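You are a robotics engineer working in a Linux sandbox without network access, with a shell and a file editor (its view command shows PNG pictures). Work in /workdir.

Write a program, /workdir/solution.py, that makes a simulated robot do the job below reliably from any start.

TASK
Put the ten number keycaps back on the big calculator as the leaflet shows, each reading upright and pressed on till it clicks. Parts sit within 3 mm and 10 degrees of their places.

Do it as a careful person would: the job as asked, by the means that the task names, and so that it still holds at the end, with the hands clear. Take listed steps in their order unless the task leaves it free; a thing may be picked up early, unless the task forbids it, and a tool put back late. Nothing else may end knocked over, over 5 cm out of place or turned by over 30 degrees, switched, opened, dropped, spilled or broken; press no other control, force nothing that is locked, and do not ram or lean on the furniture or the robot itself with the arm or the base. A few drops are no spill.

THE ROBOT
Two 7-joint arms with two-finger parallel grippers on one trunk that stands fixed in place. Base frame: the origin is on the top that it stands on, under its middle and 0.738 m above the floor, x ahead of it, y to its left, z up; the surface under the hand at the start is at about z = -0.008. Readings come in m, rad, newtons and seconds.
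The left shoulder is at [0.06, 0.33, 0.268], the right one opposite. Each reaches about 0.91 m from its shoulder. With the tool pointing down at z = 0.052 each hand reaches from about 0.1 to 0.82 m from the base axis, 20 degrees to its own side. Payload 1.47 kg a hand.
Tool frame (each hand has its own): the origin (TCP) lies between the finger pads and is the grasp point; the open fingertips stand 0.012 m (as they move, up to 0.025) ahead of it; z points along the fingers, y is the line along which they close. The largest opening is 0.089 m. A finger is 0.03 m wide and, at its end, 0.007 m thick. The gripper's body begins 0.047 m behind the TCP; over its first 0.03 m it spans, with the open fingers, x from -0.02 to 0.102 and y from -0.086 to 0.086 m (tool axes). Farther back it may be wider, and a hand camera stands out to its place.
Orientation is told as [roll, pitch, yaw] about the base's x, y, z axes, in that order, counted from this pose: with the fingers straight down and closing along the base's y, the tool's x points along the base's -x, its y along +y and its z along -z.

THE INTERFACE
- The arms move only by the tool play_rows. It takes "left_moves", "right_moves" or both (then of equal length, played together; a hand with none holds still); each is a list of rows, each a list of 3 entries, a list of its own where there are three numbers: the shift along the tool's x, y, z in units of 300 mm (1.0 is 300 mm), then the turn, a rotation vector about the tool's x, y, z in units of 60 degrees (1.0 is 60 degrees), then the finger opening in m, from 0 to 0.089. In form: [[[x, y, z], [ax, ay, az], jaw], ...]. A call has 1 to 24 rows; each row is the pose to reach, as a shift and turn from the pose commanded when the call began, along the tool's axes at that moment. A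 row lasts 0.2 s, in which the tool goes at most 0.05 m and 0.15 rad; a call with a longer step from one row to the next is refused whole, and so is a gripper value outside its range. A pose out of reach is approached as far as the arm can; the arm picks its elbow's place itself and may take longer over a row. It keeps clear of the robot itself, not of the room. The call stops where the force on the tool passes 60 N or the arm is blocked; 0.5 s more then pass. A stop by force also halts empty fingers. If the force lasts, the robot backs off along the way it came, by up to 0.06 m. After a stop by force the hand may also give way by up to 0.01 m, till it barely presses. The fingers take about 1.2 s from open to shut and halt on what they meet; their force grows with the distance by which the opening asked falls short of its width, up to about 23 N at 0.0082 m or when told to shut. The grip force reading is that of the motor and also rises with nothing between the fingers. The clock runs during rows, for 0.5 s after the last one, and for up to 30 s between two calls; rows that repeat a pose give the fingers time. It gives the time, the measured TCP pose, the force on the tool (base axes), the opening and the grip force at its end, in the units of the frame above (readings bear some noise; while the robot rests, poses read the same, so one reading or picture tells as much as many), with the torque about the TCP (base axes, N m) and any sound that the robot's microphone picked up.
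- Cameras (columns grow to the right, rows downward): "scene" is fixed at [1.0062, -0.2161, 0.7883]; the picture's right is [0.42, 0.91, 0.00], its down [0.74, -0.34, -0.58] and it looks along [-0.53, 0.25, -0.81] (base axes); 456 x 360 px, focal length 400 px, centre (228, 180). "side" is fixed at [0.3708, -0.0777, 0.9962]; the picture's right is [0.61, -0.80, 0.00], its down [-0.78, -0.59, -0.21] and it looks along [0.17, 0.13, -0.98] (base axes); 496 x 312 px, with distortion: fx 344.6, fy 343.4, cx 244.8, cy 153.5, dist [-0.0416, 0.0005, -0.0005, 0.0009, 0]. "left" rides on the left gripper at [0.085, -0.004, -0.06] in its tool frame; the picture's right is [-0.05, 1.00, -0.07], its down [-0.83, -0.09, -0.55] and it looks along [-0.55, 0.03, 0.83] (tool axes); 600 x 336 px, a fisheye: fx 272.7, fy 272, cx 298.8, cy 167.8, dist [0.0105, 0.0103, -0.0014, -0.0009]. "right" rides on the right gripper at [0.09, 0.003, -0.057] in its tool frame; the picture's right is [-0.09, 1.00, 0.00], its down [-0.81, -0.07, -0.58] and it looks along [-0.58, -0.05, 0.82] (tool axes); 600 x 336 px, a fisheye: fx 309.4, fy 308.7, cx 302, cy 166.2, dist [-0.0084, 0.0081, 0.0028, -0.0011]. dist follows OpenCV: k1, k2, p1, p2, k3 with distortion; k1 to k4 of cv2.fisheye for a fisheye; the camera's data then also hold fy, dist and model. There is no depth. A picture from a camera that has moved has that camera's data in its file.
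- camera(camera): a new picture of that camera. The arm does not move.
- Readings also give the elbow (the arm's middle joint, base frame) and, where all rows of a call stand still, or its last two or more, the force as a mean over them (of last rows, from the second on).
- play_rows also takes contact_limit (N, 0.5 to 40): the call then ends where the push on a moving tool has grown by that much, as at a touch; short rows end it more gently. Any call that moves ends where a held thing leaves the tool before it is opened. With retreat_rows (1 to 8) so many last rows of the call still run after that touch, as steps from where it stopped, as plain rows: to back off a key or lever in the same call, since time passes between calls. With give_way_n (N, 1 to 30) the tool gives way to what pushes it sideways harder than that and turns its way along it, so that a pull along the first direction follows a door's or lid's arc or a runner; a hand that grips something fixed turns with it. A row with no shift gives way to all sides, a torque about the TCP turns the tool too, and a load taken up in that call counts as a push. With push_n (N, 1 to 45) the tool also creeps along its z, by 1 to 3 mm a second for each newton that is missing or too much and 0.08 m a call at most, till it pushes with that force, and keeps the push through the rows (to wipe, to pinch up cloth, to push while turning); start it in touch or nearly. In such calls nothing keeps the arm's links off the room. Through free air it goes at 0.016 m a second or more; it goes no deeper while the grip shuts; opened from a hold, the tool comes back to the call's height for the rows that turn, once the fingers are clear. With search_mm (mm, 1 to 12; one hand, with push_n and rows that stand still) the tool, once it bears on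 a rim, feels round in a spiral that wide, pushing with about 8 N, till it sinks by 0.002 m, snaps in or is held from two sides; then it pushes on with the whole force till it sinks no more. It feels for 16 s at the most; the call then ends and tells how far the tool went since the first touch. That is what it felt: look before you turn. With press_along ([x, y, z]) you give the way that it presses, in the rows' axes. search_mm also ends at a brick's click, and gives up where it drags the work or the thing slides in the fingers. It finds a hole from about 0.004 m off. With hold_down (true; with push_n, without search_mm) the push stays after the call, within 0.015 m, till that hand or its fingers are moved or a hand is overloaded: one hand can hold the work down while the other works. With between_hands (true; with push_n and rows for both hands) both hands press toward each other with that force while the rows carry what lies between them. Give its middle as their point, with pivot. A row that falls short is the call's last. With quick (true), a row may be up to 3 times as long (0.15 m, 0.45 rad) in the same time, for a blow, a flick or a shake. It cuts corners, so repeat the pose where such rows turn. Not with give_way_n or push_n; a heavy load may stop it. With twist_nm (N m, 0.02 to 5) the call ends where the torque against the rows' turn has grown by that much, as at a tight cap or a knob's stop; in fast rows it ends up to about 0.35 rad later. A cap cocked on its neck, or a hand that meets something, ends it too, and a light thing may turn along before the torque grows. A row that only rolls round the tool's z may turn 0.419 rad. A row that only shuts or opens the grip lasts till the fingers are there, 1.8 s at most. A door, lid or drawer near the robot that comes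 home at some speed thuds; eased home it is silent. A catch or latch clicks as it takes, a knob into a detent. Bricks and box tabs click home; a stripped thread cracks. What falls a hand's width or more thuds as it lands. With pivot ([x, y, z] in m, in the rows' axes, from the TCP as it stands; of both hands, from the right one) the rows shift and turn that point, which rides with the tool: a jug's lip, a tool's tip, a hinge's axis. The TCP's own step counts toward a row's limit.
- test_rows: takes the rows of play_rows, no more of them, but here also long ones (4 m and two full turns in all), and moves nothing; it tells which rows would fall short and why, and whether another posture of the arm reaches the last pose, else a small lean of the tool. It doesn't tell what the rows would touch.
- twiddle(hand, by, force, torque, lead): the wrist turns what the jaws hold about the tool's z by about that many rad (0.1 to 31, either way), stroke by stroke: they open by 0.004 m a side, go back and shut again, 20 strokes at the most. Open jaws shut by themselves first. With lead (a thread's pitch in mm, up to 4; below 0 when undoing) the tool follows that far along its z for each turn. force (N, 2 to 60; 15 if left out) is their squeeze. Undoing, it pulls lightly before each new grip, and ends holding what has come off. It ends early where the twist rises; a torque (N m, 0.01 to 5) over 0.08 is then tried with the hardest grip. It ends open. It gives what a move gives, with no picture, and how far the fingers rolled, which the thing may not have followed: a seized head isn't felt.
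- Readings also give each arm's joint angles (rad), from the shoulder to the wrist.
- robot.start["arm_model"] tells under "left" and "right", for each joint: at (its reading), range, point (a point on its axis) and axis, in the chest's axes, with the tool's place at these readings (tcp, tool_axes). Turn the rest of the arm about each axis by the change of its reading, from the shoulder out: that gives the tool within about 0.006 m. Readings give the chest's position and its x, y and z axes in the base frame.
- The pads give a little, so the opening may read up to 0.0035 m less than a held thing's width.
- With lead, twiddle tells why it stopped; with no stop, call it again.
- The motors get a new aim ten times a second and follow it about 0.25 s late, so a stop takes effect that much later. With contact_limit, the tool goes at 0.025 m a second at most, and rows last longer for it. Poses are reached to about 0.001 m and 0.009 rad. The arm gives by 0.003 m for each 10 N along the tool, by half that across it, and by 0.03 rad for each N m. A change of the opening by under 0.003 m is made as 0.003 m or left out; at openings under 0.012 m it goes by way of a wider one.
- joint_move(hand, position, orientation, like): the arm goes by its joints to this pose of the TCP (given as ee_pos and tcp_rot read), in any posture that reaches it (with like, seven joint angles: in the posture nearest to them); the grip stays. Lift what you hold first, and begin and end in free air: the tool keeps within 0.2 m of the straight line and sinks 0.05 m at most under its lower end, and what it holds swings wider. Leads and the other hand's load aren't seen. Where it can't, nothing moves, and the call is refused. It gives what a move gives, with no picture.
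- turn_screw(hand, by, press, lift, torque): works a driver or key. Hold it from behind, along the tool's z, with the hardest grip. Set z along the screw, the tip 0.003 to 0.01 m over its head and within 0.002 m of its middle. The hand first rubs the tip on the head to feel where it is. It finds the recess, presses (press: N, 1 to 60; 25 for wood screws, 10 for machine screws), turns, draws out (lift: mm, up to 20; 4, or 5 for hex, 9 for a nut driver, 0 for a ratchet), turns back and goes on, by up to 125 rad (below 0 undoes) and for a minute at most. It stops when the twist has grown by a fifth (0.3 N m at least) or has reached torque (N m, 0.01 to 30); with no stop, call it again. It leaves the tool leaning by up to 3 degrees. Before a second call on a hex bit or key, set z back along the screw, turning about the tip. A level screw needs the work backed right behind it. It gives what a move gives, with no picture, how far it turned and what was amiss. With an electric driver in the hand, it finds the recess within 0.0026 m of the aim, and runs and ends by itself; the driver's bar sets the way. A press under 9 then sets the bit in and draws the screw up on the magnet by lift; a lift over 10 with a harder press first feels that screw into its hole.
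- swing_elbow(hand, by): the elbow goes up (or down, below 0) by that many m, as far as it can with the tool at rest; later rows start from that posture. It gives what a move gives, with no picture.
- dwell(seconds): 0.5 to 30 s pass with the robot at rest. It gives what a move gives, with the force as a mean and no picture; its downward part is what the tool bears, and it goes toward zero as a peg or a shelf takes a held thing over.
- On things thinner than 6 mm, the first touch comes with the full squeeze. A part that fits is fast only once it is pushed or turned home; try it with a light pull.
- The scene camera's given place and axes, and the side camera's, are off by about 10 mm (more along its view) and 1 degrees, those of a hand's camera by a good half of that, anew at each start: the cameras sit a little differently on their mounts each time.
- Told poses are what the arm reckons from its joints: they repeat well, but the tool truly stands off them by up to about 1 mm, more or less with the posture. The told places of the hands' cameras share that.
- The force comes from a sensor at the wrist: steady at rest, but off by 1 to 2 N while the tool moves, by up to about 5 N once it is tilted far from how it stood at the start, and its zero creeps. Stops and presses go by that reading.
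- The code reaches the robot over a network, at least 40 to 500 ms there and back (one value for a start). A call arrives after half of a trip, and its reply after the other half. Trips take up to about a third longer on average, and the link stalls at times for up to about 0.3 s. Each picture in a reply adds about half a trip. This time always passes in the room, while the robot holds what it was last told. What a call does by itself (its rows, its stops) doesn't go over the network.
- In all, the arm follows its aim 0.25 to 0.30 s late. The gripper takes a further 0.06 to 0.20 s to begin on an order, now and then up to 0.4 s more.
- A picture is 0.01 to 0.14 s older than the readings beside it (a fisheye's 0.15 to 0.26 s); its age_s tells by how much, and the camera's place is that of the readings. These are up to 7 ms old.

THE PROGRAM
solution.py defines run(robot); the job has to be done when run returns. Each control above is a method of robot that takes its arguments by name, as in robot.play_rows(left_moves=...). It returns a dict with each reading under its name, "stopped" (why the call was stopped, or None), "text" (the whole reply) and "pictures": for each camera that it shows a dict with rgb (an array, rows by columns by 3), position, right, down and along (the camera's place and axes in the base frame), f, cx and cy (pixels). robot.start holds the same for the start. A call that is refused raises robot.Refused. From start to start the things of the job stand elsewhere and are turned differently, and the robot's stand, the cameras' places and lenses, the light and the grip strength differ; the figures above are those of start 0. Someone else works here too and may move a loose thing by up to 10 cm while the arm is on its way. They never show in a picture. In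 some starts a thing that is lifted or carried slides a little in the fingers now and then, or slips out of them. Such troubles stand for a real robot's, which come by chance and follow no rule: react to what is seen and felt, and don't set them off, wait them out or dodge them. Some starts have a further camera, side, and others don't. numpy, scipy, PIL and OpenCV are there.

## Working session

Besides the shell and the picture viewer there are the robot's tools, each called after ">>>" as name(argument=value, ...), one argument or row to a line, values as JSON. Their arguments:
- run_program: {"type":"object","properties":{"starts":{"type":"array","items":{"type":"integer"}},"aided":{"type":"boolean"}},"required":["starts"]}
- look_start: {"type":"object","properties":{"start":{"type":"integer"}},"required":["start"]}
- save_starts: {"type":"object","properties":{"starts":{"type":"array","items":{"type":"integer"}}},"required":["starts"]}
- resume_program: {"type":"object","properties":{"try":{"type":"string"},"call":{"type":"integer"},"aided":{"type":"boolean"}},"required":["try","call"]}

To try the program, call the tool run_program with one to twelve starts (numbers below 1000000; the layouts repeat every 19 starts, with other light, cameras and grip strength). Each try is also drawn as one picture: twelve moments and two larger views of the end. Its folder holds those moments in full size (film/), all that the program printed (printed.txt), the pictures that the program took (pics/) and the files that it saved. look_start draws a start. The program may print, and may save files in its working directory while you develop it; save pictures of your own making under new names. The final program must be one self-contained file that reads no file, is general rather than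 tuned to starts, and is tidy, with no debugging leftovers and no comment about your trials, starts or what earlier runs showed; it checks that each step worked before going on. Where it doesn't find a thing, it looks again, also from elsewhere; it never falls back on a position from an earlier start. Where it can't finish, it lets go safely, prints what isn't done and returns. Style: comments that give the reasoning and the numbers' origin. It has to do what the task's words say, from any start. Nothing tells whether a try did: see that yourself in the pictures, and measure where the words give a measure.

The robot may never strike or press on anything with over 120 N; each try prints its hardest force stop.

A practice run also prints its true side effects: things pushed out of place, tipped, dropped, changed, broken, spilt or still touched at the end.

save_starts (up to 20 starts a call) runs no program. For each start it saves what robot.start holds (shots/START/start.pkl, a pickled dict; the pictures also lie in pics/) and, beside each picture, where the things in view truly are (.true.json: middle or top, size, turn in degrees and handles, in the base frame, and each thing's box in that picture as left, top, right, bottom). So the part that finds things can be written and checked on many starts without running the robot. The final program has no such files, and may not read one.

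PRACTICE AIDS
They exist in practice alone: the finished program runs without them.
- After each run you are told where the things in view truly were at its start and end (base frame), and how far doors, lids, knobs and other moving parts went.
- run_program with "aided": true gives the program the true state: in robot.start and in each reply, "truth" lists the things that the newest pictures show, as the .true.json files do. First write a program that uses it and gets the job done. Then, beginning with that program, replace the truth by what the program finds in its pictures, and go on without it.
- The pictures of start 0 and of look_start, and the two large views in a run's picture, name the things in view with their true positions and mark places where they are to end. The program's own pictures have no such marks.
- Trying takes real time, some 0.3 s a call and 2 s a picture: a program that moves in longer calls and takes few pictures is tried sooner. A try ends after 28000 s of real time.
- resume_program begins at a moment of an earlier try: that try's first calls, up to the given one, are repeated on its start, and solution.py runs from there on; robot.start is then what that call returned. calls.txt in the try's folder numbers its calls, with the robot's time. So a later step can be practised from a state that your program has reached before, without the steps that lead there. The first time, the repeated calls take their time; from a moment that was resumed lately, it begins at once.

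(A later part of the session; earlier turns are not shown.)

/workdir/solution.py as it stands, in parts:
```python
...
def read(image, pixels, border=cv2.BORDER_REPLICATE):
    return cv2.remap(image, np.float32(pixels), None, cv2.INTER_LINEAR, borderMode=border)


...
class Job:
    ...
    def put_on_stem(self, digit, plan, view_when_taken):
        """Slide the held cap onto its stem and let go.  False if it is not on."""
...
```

>>> run_program(
  starts=[532000,541501,551002,560503,570004,579505,589006,598507,608008,617509,627010,636511],
  aided=false,
)

```text
start 532000: the program ran to its end; ended at 1115 s after 648 calls; force stops 0; side effects: none; picture: runs/044_start532000/film.png
truly, at the start (base frame, m): big desk calculator middle [0.495, 0.112, 0.02], turned 19.0 degrees; number keycap middle [0.376, 0.022, 0.003], turned -114.0 degrees; number keycap middle [0.314, -0.016, 0.003], turned -166.0 degrees; number keycap middle [0.337, 0.168, 0.003], turned -67.0 degrees; number keycap middle [0.205, 0.126, 0.003], turned -33.0 degrees; number keycap middle [0.177, 0.0, 0.003], turned -100.0 degrees; number keycap middle [0.721, 0.131, 0.003], turned 97.0 degrees; number keycap middle [0.843, -0.01, -0.001], turned 154.0 degrees; number keycap middle [0.674, 0.195, 0.003], turned 81.0 degrees; number keycap middle [0.745, 0.213, 0.003], turned 34.0 degrees; number keycap middle [0.829, 0.17, 0.003], turned 51.0 degrees; calculator leaflet middle [0.432, 0.386, 0.125], turned 16.0 degrees; blue keycap tray middle [0.267, 0.056, -0.002], turned 20.0 degrees
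truly, at the end (base frame, m): big desk calculator middle [0.495, 0.112, 0.02], turned 19.0 degrees; number keycap middle [0.476, 0.081, 0.018], turned 19.0 degrees; number keycap middle [0.52, 0.124, 0.018], turned 19.0 degrees; number keycap middle [0.485, 0.056, 0.018], turned 19.0 degrees; number keycap middle [0.528, 0.099, 0.018], turned 19.0 degrees; number keycap middle [0.493, 0.031, 0.018], turned 19.0 degrees; number keycap middle [0.468, 0.106, 0.018], turned 19.0 degrees; number keycap middle [0.511, 0.065, 0.018], turned 18.0 degrees; number keycap middle [0.502, 0.09, 0.018], turned 19.0 degrees; number keycap middle [0.494, 0.115, 0.018], turned 19.0 degrees; number keycap middle [0.537, 0.074, 0.018], turned 18.0 degrees
All ten keycaps are on.

start 541501: the program ran to its end; ended at 984 s after 620 calls; force stops 0; side effects: none; picture: runs/044_start541501/film.png
truly, at the start (base frame, m): big desk calculator middle [0.339, 0.096, 0.026], turned -98.0 degrees; number keycap middle [0.302, 0.284, 0.008], turned 176.0 degrees; number keycap middle [0.297, 0.337, 0.008], turned -35.0 degrees; number keycap middle [0.402, 0.252, 0.008], turned 2.0 degrees; number keycap middle [0.349, 0.328, 0.008], turned -66.0 degrees; number keycap middle [0.333, 0.456, 0.008], turned -113.0 degrees; number keycap middle [0.231, -0.088, 0.008], turned -91.0 degrees; number keycap middle [0.207, -0.172, 0.008], turned 52.0 degrees; number keycap middle [0.332, -0.07, 0.008], turned -43.0 degrees; number keycap middle [0.272, -0.108, 0.008], turned 105.0 degrees; number keycap middle [0.24, -0.24, 0.008], turned 67.0 degrees; blue keycap tray middle [0.37, 0.345, 0.003], turned -95.0 degrees; brown keycap tray middle [0.292, -0.157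, 0.003], turned -97.0 degrees; calculator leaflet middle [0.597, 0.082, 0.129], turned -102.0 degrees
truly, at the end (base frame, m): big desk calculator middle [0.367, 0.086, 0.026], turned -101.0 degrees; number keycap middle [0.348, 0.119, 0.025], turned -99.0 degrees; number keycap middle [0.365, 0.056, 0.025], turned -100.0 degrees; number keycap middle [0.32, 0.124, 0.025], turned -100.0 degrees; number keycap middle [0.337, 0.061, 0.025], turned -101.0 degrees; number keycap middle [0.292, 0.13, 0.025], turned -98.0 degrees; number keycap middle [0.375, 0.114, 0.025], turned -101.0 degrees; number keycap middle [0.314, 0.096, 0.025], turned -100.0 degrees; number keycap middle [0.342, 0.09, 0.025], turned -100.0 degrees; number keycap middle [0.37, 0.085, 0.025], turned -101.0 degrees; number keycap middle [0.309, 0.067, 0.025], turned -101.0 degrees
All ten keycaps are on.

start 551002: the program ran to its end; ended at 1095 s after 731 calls; force stops 0; side effects: none; picture: runs/044_start551002/film.png
truly, at the start (base frame, m): big desk calculator middle [0.314, 0.022, 0.026], turned -95.0 degrees; number keycap middle [0.228, 0.187, 0.009], turned 136.0 degrees; number keycap middle [0.266, 0.274, 0.009], turned -33.0 degrees; number keycap middle [0.398, 0.171, 0.009], turned -86.0 degrees; number keycap middle [0.309, 0.312, 0.009], turned 118.0 degrees; number keycap middle [0.343, 0.347, 0.009], turned 87.0 degrees; number keycap middle [0.223, -0.158, 0.009], turned 104.0 degrees; number keycap middle [0.187, -0.228, 0.009], turned 120.0 degrees; number keycap middle [0.303, -0.185, 0.009], turned 9.0 degrees; number keycap middle [0.351, -0.231, 0.009], turned 131.0 degrees; number keycap middle [0.24, -0.32, 0.009], turned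 12.0 degrees; calculator leaflet middle [0.573, -0.048, 0.13], turned -91.0 degrees; blue keycap tray middle [0.345, 0.286, 0.004], turned -103.0 degrees; brown keycap tray middle [0.273, -0.227, 0.004], turned -99.0 degrees
truly, at the end (base frame, m): big desk calculator middle [0.314, 0.021, 0.026], turned -94.0 degrees; number keycap middle [0.292, 0.05, 0.025], turned -93.0 degrees; number keycap middle [0.315, -0.007, 0.025], turned -93.0 degrees; number keycap middle [0.265, 0.052, 0.025], turned -94.0 degrees; number keycap middle [0.288, -0.005, 0.025], turned -94.0 degrees; number keycap middle [0.238, 0.054, 0.025], turned -93.0 degrees; number keycap middle [0.319, 0.049, 0.025], turned -93.0 degrees; number keycap middle [0.263, 0.024, 0.025], turned -94.0 degrees; number keycap middle [0.29, 0.023, 0.025], turned -94.0 degrees; number keycap middle [0.317, 0.021, 0.025], turned -93.0 degrees; number keycap middle [0.261, -0.003, 0.025], turned -94.0 degrees
All ten keycaps are on.

start 560503: the program ran to its end; ended at 1194 s after 679 calls; force stops 0; side effects: none; picture: runs/044_start560503/film.png
truly, at the start (base frame, m): big desk calculator middle [0.335, 0.022, 0.019], turned -81.0 degrees; number keycap middle [0.204, 0.201, 0.001], turned -63.0 degrees; number keycap middle [0.192, 0.251, 0.001], turned 54.0 degrees; number keycap middle [0.344, 0.22, 0.001], turned 101.0 degrees; number keycap middle [0.322, 0.316, 0.001], turned -22.0 degrees; number keycap middle [0.222, 0.375, 0.001], turned -99.0 degrees; number keycap middle [0.285, -0.179, 0.001], turned 118.0 degrees; number keycap middle [0.279, -0.232, 0.001], turned 22.0 degrees; number keycap middle [0.417, -0.173, 0.001], turned -17.0 degrees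; number keycap middle [0.362, -0.232, 0.001], turned -49.0 degrees; number keycap middle [0.367, -0.326, 0.001], turned -28.0 degrees; calculator leaflet middle [0.581, -0.007, 0.123], turned -74.0 degrees; brown keycap tray middle [0.356, -0.232, -0.004], turned -74.0 degrees; blue keycap tray middle [0.268, 0.277, -0.004], turned -81.0 degrees
truly, at the end (base frame, m): big desk calculator middle [0.335, 0.022, 0.019], turned -81.0 degrees; number keycap middle [0.307, 0.046, 0.018], turned -79.0 degrees; number keycap middle [0.343, -0.006, 0.018], turned -81.0 degrees; number keycap middle [0.279, 0.042, 0.018], turned -80.0 degrees; number keycap middle [0.315, -0.01, 0.018], turned -82.0 degrees; number keycap middle [0.252, 0.038, 0.018], turned -81.0 degrees; number keycap middle [0.334, 0.051, 0.018], turned -81.0 degrees; number keycap middle [0.284, 0.014, 0.018], turned -81.0 degrees; number keycap middle [0.311, 0.018, 0.018], turned -77.0 degrees; number keycap middle [0.338, 0.022, 0.018], turned -81.0 degrees; number keycap middle [0.288, -0.015, 0.018], turned -82.0 degrees
All ten keycaps are on.

start 570004: the program ran to its end; ended at 1165 s after 739 calls; force stops 0; side effects: none; picture: runs/044_start570004/film.png
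truly, at the start (base frame, m): big desk calculator middle [0.299, -0.075, 0.024], turned -105.0 degrees; number keycap middle [0.294, 0.145, 0.005], turned 152.0 degrees; number keycap middle [0.305, 0.223, 0.005], turned 72.0 degrees; number keycap middle [0.436, 0.063, 0.005], turned 135.0 degrees; number keycap middle [0.432, 0.208, 0.005], turned -37.0 degrees; number keycap middle [0.386, 0.279, 0.005], turned 11.0 degrees; number keycap middle [0.215, -0.261, 0.005], turned 12.0 degrees; number keycap middle [0.174, -0.399, 0.005], turned 33.0 degrees; number keycap middle [0.332, -0.26, 0.005], turned 117.0 degrees; number keycap middle [0.304, -0.329, 0.005], turned -7.0 degrees; number keycap middle [0.206, -0.436, 0.005], turned 63.0 degrees; calculator leaflet middle [0.573, -0.202, 0.126], turned -98.0 degrees; brown keycap tray middle [0.262, -0.356, 0.0], turned -100.0 degrees; blue keycap tray middle [0.373, 0.182, 0.0], turned -110.0 degrees
truly, at the end (base frame, m): big desk calculator middle [0.219, -0.081, 0.024], turned -104.0 degrees; number keycap middle [0.201, -0.045, 0.022], turned -104.0 degrees; number keycap middle [0.214, -0.111, 0.022], turned -104.0 degrees; number keycap middle [0.173, -0.038, 0.022], turned -104.0 degrees; number keycap middle [0.186, -0.103, 0.022], turned -105.0 degrees; number keycap middle [0.145, -0.031, 0.022], turned -104.0 degrees; number keycap middle [0.229, -0.052, 0.022], turned -104.0 degrees; number keycap middle [0.165, -0.067, 0.022], turned -104.0 degrees; number keycap middle [0.194, -0.074, 0.022], turned -104.0 degrees; number keycap middle [0.222, -0.081, 0.022], turned -104.0 degrees; number keycap middle [0.158, -0.096, 0.022], turned -104.0 degrees
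All ten keycaps are on.

start 579505: the program ran to its end; ended at 1342 s after 834 calls; force stops 0; side effects: none; picture: runs/044_start579505/film.png
truly, at the start (base frame, m): big desk calculator middle [0.28, 0.164, 0.019], turned -84.0 degrees; number keycap middle [0.224, 0.328, 0.001], turned -152.0 degrees; number keycap middle [0.209, 0.393, 0.001], turned -48.0 degrees; number keycap middle [0.386, 0.357, 0.001], turned 101.0 degrees; number keycap middle [0.321, 0.426, 0.001], turned -59.0 degrees; number keycap middle [0.208, 0.521, 0.001], turned -84.0 degrees; number keycap middle [0.23, -0.028, 0.001], turned 31.0 degrees; number keycap middle [0.11, -0.112, -0.003], turned -133.0 degrees; number keycap middle [0.356, -0.072, 0.001], turned -127.0 degrees; number keycap middle [0.362, -0.135, 0.001], turned -98.0 degrees; number keycap middle [0.267, -0.184, 0.001], turned -57.0 degrees; calculator leaflet middle [0.55, 0.219, 0.123], turned -93.0 degrees; brown keycap tray middle [0.295, -0.099, -0.003], turned -86.0 degrees
truly, at the end (base frame, m): big desk calculator middle [0.28, 0.164, 0.019], turned -84.0 degrees; number keycap middle [0.253, 0.189, 0.017], turned -83.0 degrees; number keycap middle [0.286, 0.136, 0.017], turned -83.0 degrees; number keycap middle [0.227, 0.186, 0.017], turned -83.0 degrees; number keycap middle [0.26, 0.133, 0.017], turned -83.0 degrees; number keycap middle [0.2, 0.183, 0.017], turned -83.0 degrees; number keycap middle [0.28, 0.192, 0.017], turned -84.0 degrees; number keycap middle [0.23, 0.158, 0.017], turned -83.0 degrees; number keycap middle [0.257, 0.161, 0.017], turned -84.0 degrees; number keycap middle [0.283, 0.164, 0.017], turned -84.0 degrees; number keycap middle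 [0.233, 0.13, 0.017], turned -84.0 degrees
All ten keycaps are on.

start 589006: the program ran to its end; ended at 1106 s after 687 calls; force stops 0; side effects: none; picture: runs/044_start589006/film.png
truly, at the start (base frame, m): big desk calculator middle [0.337, 0.086, 0.026], turned -103.0 degrees; number keycap middle [0.32, 0.291, 0.007], turned 34.0 degrees; number keycap middle [0.342, 0.416, 0.007], turned -143.0 degrees; number keycap middle [0.466, 0.231, 0.007], turned 75.0 degrees; number keycap middle [0.409, 0.357, 0.007], turned -130.0 degrees; number keycap middle [0.388, 0.43, 0.007], turned 25.0 degrees; number keycap middle [0.239, -0.073, 0.007], turned -150.0 degrees; number keycap middle [0.207, -0.201, 0.007], turned 4.0 degrees; number keycap middle [0.368, -0.09, 0.007], turned -72.0 degrees; number keycap middle [0.318, -0.217, 0.007], turned -76.0 degrees; number keycap middle [0.237, -0.255, 0.007], turned 162.0 degrees; blue keycap tray middle [0.411, 0.362, 0.003], turned -101.0 degrees; brown keycap tray middle [0.281, -0.178, 0.003], turned -98.0 degrees; calculator leaflet middle [0.622, 0.04, 0.129], turned -102.0 degrees
truly, at the end (base frame, m): big desk calculator middle [0.337, 0.086, 0.026], turned -103.0 degrees; number keycap middle [0.319, 0.12, 0.025], turned -105.0 degrees; number keycap middle [0.334, 0.056, 0.025], turned -104.0 degrees; number keycap middle [0.291, 0.127, 0.025], turned -104.0 degrees; number keycap middle [0.306, 0.062, 0.025], turned -103.0 degrees; number keycap middle [0.263, 0.133, 0.025], turned -104.0 degrees; number keycap middle [0.347, 0.114, 0.025], turned -103.0 degrees; number keycap middle [0.284, 0.098, 0.025], turned -104.0 degrees; number keycap middle [0.312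, 0.091, 0.025], turned -104.0 degrees; number keycap middle [0.34, 0.085, 0.025], turned -103.0 degrees; number keycap middle [0.278, 0.069, 0.025], turned -104.0 degrees
All ten keycaps are on.

start 598507: the program ran to its end; ended at 1117 s after 606 calls; force stops 0; side effects: none; picture: runs/044_start598507/film.png
truly, at the start (base frame, m): big desk calculator middle [0.345, -0.032, 0.024], turned -88.0 degrees; number keycap middle [0.276, 0.199, 0.004], turned 96.0 degrees; number keycap middle [0.309, 0.286, 0.004], turned -28.0 degrees; number keycap middle [0.317, 0.233, 0.004], turned -122.0 degrees; number keycap middle [0.414, 0.241, 0.004], turned -83.0 degrees; number keycap middle [0.346, 0.366, 0.004], turned -27.0 degrees; number keycap middle [0.28, -0.186, 0.004], turned -40.0 degrees; number keycap middle [0.252, -0.268, 0.01], turned 133.0 degrees; number keycap middle [0.345, -0.159, 0.004], turned 177.0 degrees; number keycap middle [0.357, -0.291, 0.004], turned 108.0 degrees; number keycap middle [0.311, -0.331, 0.004], turned 161.0 degrees; blue keycap tray middle [0.369, 0.261, -0.001], turned -107.0 degrees; calculator leaflet middle [0.591, -0.102, 0.126], turned -80.0 degrees; brown keycap tray middle [0.352, -0.264, -0.001], turned -85.0 degrees
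truly, at the end (base frame, m): big desk calculator middle [0.345, -0.032, 0.024], turned -87.0 degrees; number keycap middle [0.318, -0.003, 0.022], turned -86.0 degrees; number keycap middle [0.35, -0.062, 0.022], turned -87.0 degrees; number keycap middle [0.289, -0.005, 0.022], turned -88.0 degrees; number keycap middle [0.321, -0.063, 0.022], turned -88.0 degrees; number keycap middle [0.26, -0.006, 0.022], turned -87.0 degrees; number keycap middle [0.347, -0.002, 0.022], turned -87.0 degrees; number keycap middle [0.291, -0.035, 0.022], turned -87.0 degrees; number keycap middle [0.32, -0.033, 0.022], turned -87.0 degrees; number keycap middle [0.349, -0.032, 0.022], turned -87.0 degrees; number keycap middle [0.292, -0.065, 0.022], turned -88.0 degrees
All ten keycaps are on.

start 608008: the program ran to its end; ended at 1178 s after 752 calls; force stops 0; side effects: none; picture: runs/044_start608008/film.png
truly, at the start (base frame, m): big desk calculator middle [0.343, 0.057, 0.027], turned -107.0 degrees; number keycap middle [0.256, 0.251, 0.009], turned -145.0 degrees; number keycap middle [0.263, 0.321, 0.009], turned -77.0 degrees; number keycap middle [0.386, 0.262, 0.009], turned 30.0 degrees; number keycap middle [0.35, 0.351, 0.009], turned -158.0 degrees; number keycap middle [0.279, 0.365, 0.009], turned -34.0 degrees; number keycap middle [0.272, -0.156, 0.009], turned 34.0 degrees; number keycap middle [0.163, -0.252, 0.006], turned -36.0 degrees; number keycap middle [0.424, -0.164, 0.014], turned -118.0 degrees; number keycap middle [0.386, -0.272, 0.009], turned 100.0 degrees; number keycap middle [0.288, -0.294, 0.009], turned 177.0 degrees; blue keycap tray middle [0.328, 0.323, 0.005], turned -91.0 degrees; brown keycap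 tray middle [0.318, -0.24, 0.005], turned -94.0 degrees; calculator leaflet middle [0.595, 0.066, 0.132], turned -101.0 degrees
truly, at the end (base frame, m): big desk calculator middle [0.343, 0.056, 0.027], turned -107.0 degrees; number keycap middle [0.328, 0.09, 0.026], turned -107.0 degrees; number keycap middle [0.337, 0.028, 0.026], turned -106.0 degrees; number keycap middle [0.301, 0.098, 0.026], turned -107.0 degrees; number keycap middle [0.311, 0.036, 0.026], turned -106.0 degrees; number keycap middle [0.275, 0.106, 0.026], turned -107.0 degrees; number keycap middle [0.354, 0.082, 0.026], turned -106.0 degrees; number keycap middle [0.293, 0.071, 0.026], turned -107.0 degrees; number keycap middle [0.319, 0.063, 0.026], turned -107.0 degrees; number keycap middle [0.346, 0.055, 0.026], turned -107.0 degrees; number keycap middle [0.285, 0.044, 0.026], turned -105.0 degrees
All ten keycaps are on.

start 617509: the program ran to its end; ended at 1339 s after 681 calls; force stops 0; side effects: none; picture: runs/044_start617509/film.png
truly, at the start (base frame, m): big desk calculator middle [0.294, 0.078, 0.018], turned -123.0 degrees; number keycap middle [0.329, 0.28, 0.001], turned 31.0 degrees; number keycap middle [0.358, 0.351, 0.001], turned 27.0 degrees; number keycap middle [0.445, 0.219, 0.001], turned 8.0 degrees; number keycap middle [0.408, 0.325, 0.001], turned 22.0 degrees; number keycap middle [0.439, 0.358, 0.001], turned 140.0 degrees; number keycap middle [0.138, -0.028, 0.001], turned -110.0 degrees; number keycap middle [0.121, -0.103, 0.001], turned -159.0 degrees; number keycap middle [0.236, -0.072, 0.001], turned 117.0 degrees; number keycap middle [0.254, -0.123, 0.001], turned 160.0 degrees; number keycap middle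 [0.087, -0.192, 0.001], turned 72.0 degrees; calculator leaflet middle [0.515, -0.076, 0.123], turned -122.0 degrees; blue keycap tray middle [0.447, 0.311, -0.003], turned -122.0 degrees; brown keycap tray middle [0.166, -0.134, -0.003], turned -121.0 degrees
truly, at the end (base frame, m): big desk calculator middle [0.294, 0.078, 0.018], turned -123.0 degrees; number keycap middle [0.289, 0.114, 0.017], turned -122.0 degrees; number keycap middle [0.281, 0.052, 0.017], turned -123.0 degrees; number keycap middle [0.266, 0.129, 0.017], turned -121.0 degrees; number keycap middle [0.259, 0.067, 0.017], turned -123.0 degrees; number keycap middle [0.244, 0.144, 0.017], turned -123.0 degrees; number keycap middle [0.312, 0.1, 0.017], turned -123.0 degrees; number keycap middle [0.251, 0.105, 0.017], turned -122.0 degrees; number keycap middle [0.274, 0.091, 0.017], turned -122.0 degrees; number keycap middle [0.297, 0.076, 0.017], turned -123.0 degrees; number keycap middle [0.236, 0.082, 0.017], turned -122.0 degrees
All ten keycaps are on.

start 627010: the program ran to its end; ended at 1140 s after 741 calls; force stops 0; side effects: none; picture: runs/044_start627010/film.png
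truly, at the start (base frame, m): big desk calculator middle [0.327, 0.01, 0.028], turned -73.0 degrees; number keycap middle [0.226, 0.2, 0.009], turned 99.0 degrees; number keycap middle [0.223, 0.26, 0.009], turned -54.0 degrees; number keycap middle [0.31, 0.176, 0.009], turned -81.0 degrees; number keycap middle [0.258, 0.313, 0.009], turned 117.0 degrees; number keycap middle [0.233, 0.387, 0.009], turned -111.0 degrees; number keycap middle [0.292, -0.174, 0.009], turned -96.0 degrees; number keycap middle [0.29, -0.336, 0.009], turned -160.0 degrees; number keycap middle [0.421, -0.141, 0.009], turned -5.0 degrees; number keycap middle [0.375, -0.212, 0.009], turned 108.0 degrees; number keycap middle [0.369, -0.308, 0.009], turned -173.0 degrees; calculator leaflet middle [0.591, 0.032, 0.13], turned -90.0 degrees; brown keycap tray middle [0.366, -0.242, 0.004], turned -73.0 degrees; blue keycap tray middle [0.294, 0.282, 0.004], turned -85.0 degrees
truly, at the end (base frame, m): big desk calculator middle [0.327, 0.009, 0.028], turned -73.0 degrees; number keycap middle [0.294, 0.03, 0.026], turned -73.0 degrees; number keycap middle [0.339, -0.018, 0.026], turned -73.0 degrees; number keycap middle [0.266, 0.022, 0.026], turned -73.0 degrees; number keycap middle [0.311, -0.026, 0.026], turned -75.0 degrees; number keycap middle [0.239, 0.013, 0.026], turned -72.0 degrees; number keycap middle [0.321, 0.039, 0.026], turned -73.0 degrees; number keycap middle [0.275, -0.007, 0.026], turned -73.0 degrees; number keycap middle [0.303, 0.002, 0.026], turned -72.0 degrees; number keycap middle [0.33, 0.01, 0.026], turned -73.0 degrees; number keycap middle [0.284, -0.035, 0.026], turned -73.0 degrees
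All ten keycaps are on.

start 636511: the program ran to its end; ended at 1120 s after 658 calls; force stops 0; side effects: none; picture: runs/044_start636511/film.png
truly, at the start (base frame, m): big desk calculator middle [0.311, 0.086, 0.025], turned -100.0 degrees; number keycap middle [0.296, 0.271, 0.006], turned 9.0 degrees; number keycap middle [0.299, 0.349, 0.006], turned 45.0 degrees; number keycap middle [0.44, 0.271, 0.006], turned -11.0 degrees; number keycap middle [0.419, 0.321, 0.006], turned -124.0 degrees; number keycap middle [0.285, 0.422, 0.006], turned -79.0 degrees; number keycap middle [0.273, -0.099, 0.006], turned 127.0 degrees; number keycap middle [0.251, -0.183, 0.006], turned 90.0 degrees; number keycap middle [0.348, -0.067, 0.006], turned 93.0 degrees; number keycap middle [0.41, -0.172, 0.006], turned -54.0 degrees; number keycap middle [0.293, -0.209, 0.006], turned -166.0 degrees; calculator leaflet middle [0.598, 0.106, 0.128], turned -92.0 degrees; brown keycap tray middle [0.331, -0.163, 0.001], turned -83.0 degrees
truly, at the end (base frame, m): big desk calculator middle [0.312, 0.086, 0.025], turned -100.0 degrees; number keycap middle [0.292, 0.12, 0.024], turned -98.0 degrees; number keycap middle [0.31, 0.057, 0.024], turned -99.0 degrees; number keycap middle [0.263, 0.125, 0.024], turned -100.0 degrees; number keycap middle [0.281, 0.062, 0.024], turned -101.0 degrees; number keycap middle [0.235, 0.13, 0.024], turned -99.0 degrees; number keycap middle [0.32, 0.115, 0.024], turned -100.0 degrees; number keycap middle [0.258, 0.096, 0.024], turned -99.0 degrees; number keycap middle [0.286, 0.091, 0.024], turned -100.0 degrees; number keycap middle [0.315, 0.086, 0.024], turned -100.0 degrees; number keycap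 middle [0.253, 0.066, 0.024], turned -100.0 degrees
All ten keycaps are on.
```

View /workdir/runs/044_start541501/film.png

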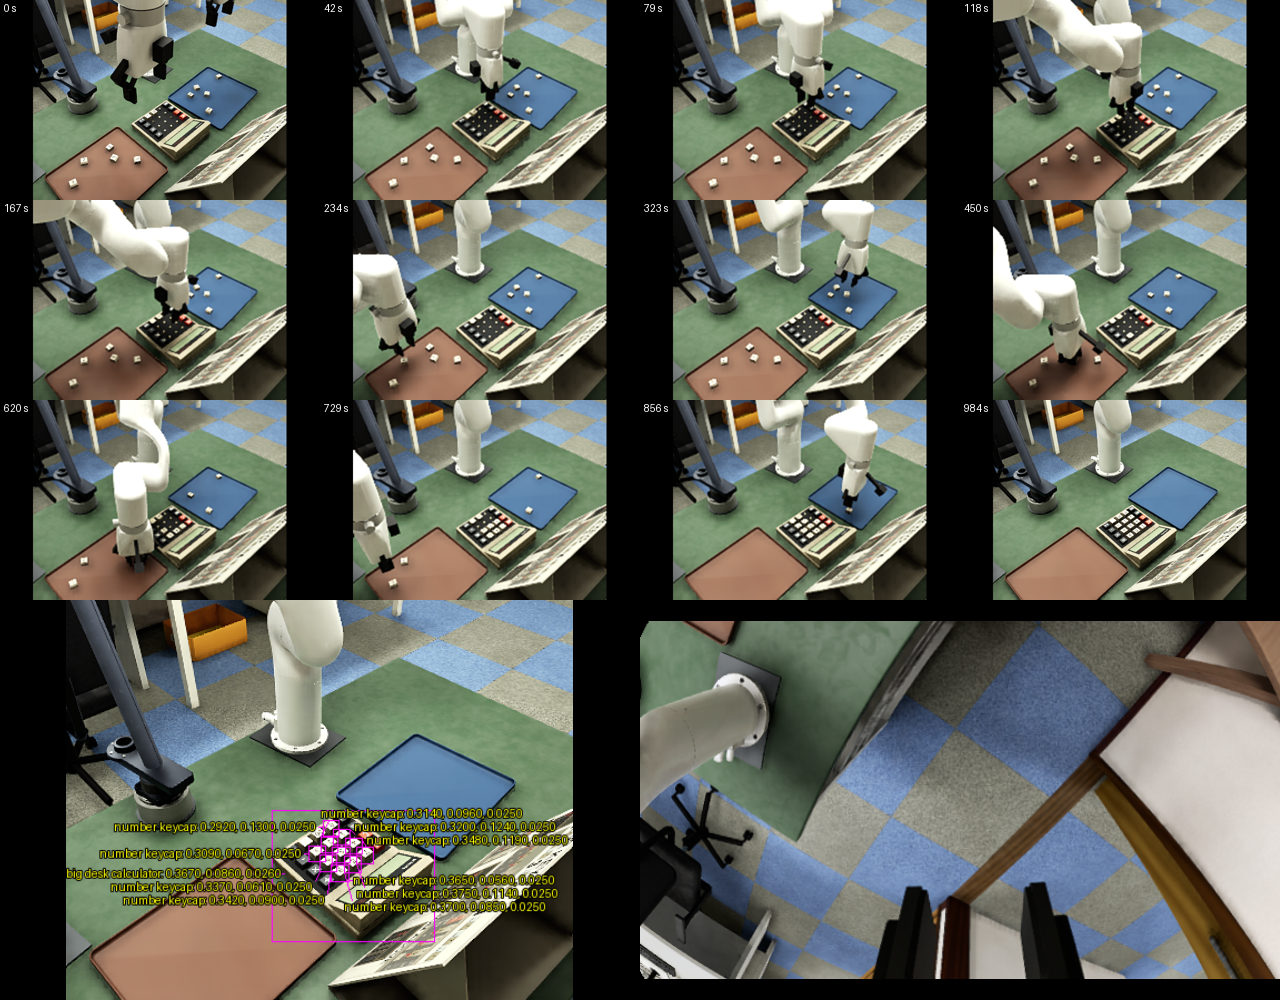

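View /workdir/runs/044_start570004/film.png

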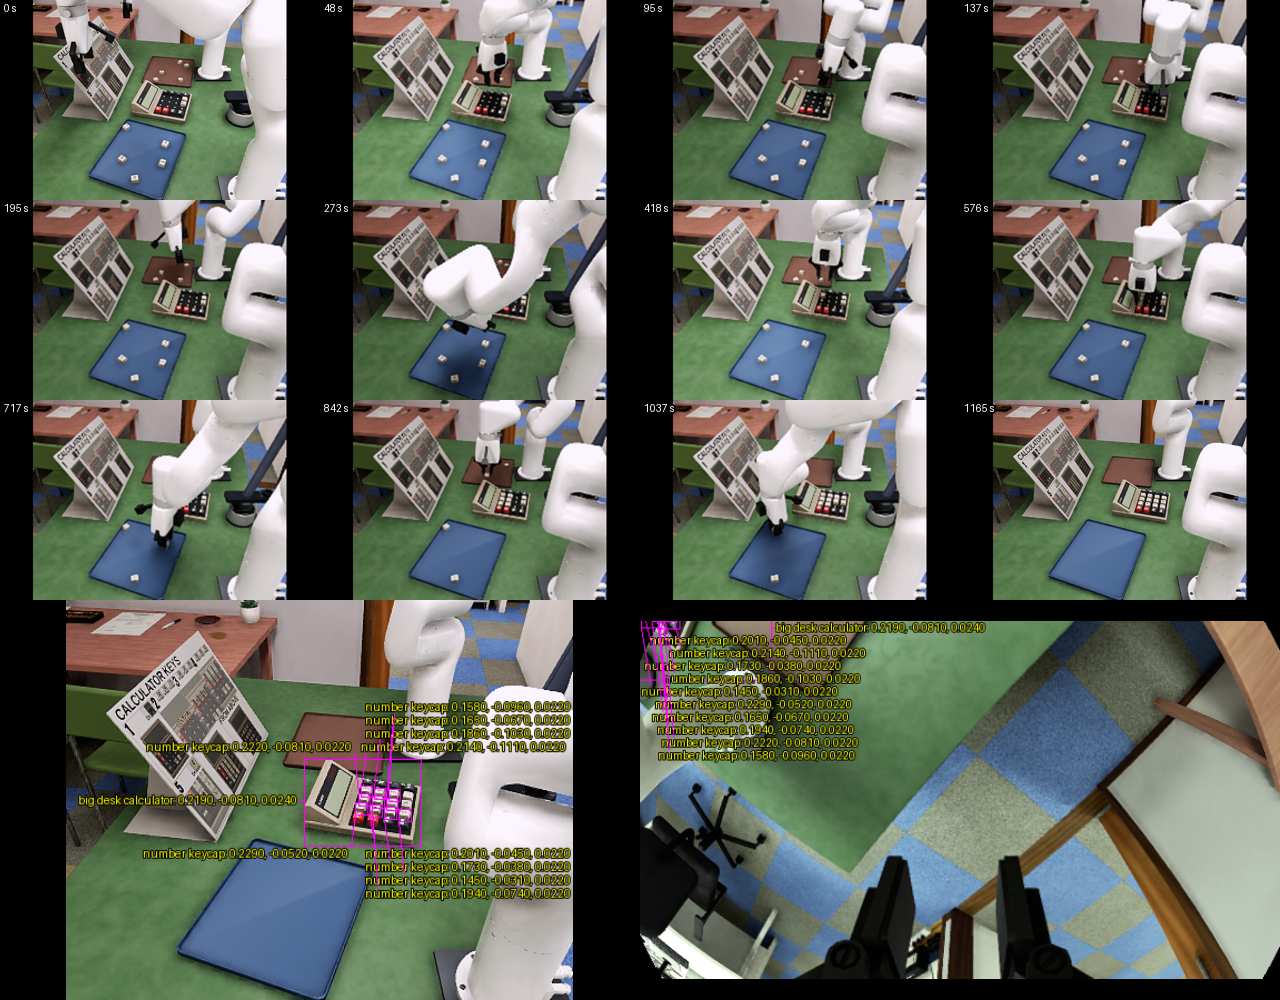

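```bash
cd /workdir && cmp solution.py runs/044_start532000/solution.py && echo same; cat runs/044_*/printed.txt | sort | uniq -c; grep -h "HEARD" runs/043_*/trace.txt | sed 's/.*HEARD//' | sort | uniq -c; grep -h "STOPPED\|TEXT" runs/043_*/trace.txt | cut -c1-160 | head; grep -c "put_on_stem.*False" runs/043_*/trace.txt | grep -v ":0"
```

```text
same
     12 All ten keycaps are on.
    120  snap
runs/043_start446576/trace.txt:2
runs/043_start475014/trace.txt:1
runs/043_start494016/trace.txt:2
```

```bash
cd /workdir && wc -l solution.py && python3 -c "import ast;t=ast.parse(open('solution.py').read());print([n.name for n in t.body if isinstance(n,ast.FunctionDef) and n.name=='run'])" && grep -nE "open\(|pickle|np\.load|imread|truth" solution.py | head; grep -n -i "leaflet" solution.py | head -20
```

```text
1909 solution.py
['run']
4:digit and pose come from fitting its shape to close views.  In the leaflet's order each cap is
19:# The leaflet's steps, in its order: digit -> (column, row), counted from the 5 to the right
40:LEAFLET_WIDTH, LEAFLET_HEIGHT, LEAFLET_SLOPE = 0.42, 0.305, np.radians(60)
870:BOARD = pose(turn("x", LEAFLET_SLOPE))      # from the middle of the leaflet's foot
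871:BOARD_CORNERS = apply(BOARD, block([-LEAFLET_WIDTH / 2, 0, -0.0005],
872:                                   [LEAFLET_WIDTH / 2, LEAFLET_HEIGHT, 0]))
875:def find_leaflet(views, keypad):
876:    """The pose of the leaflet's stand somewhere behind the calculator, or None."""
895:        self.keypad = self.leaflet = None
946:        return self.robot_boxes() + shoulders + self.leaflet_boxes() + self.display_boxes()
948:    def leaflet_boxes(self):
950:        x, board = LEAFLET_WIDTH / 2 + 0.01, self.leaflet @ BOARD
951:        stand = [box(self.leaflet, [-x, 0.005 + z / np.tan(LEAFLET_SLOPE), 0], [x, 0.2, z])
953:        return stand + [box(board, [-x, -0.004, -0.03], [x, LEAFLET_HEIGHT + 0.01, 0.005])]
957:        if self.leaflet is None:
959:        return self.leaflet_boxes() + [self.case_box(DISPLAY_HIGH), slab(self.table + 0.02)]
962:        if self.leaflet is None:
963:            # Nothing on the desk is taller than the leaflet.
966:        boxes += self.robot_boxes() + self.leaflet_boxes() + self.display_boxes() + self.key_boxes()
1078:ALOFT = 0.38                # a hand this high clears the leaflet by a hand's width
```

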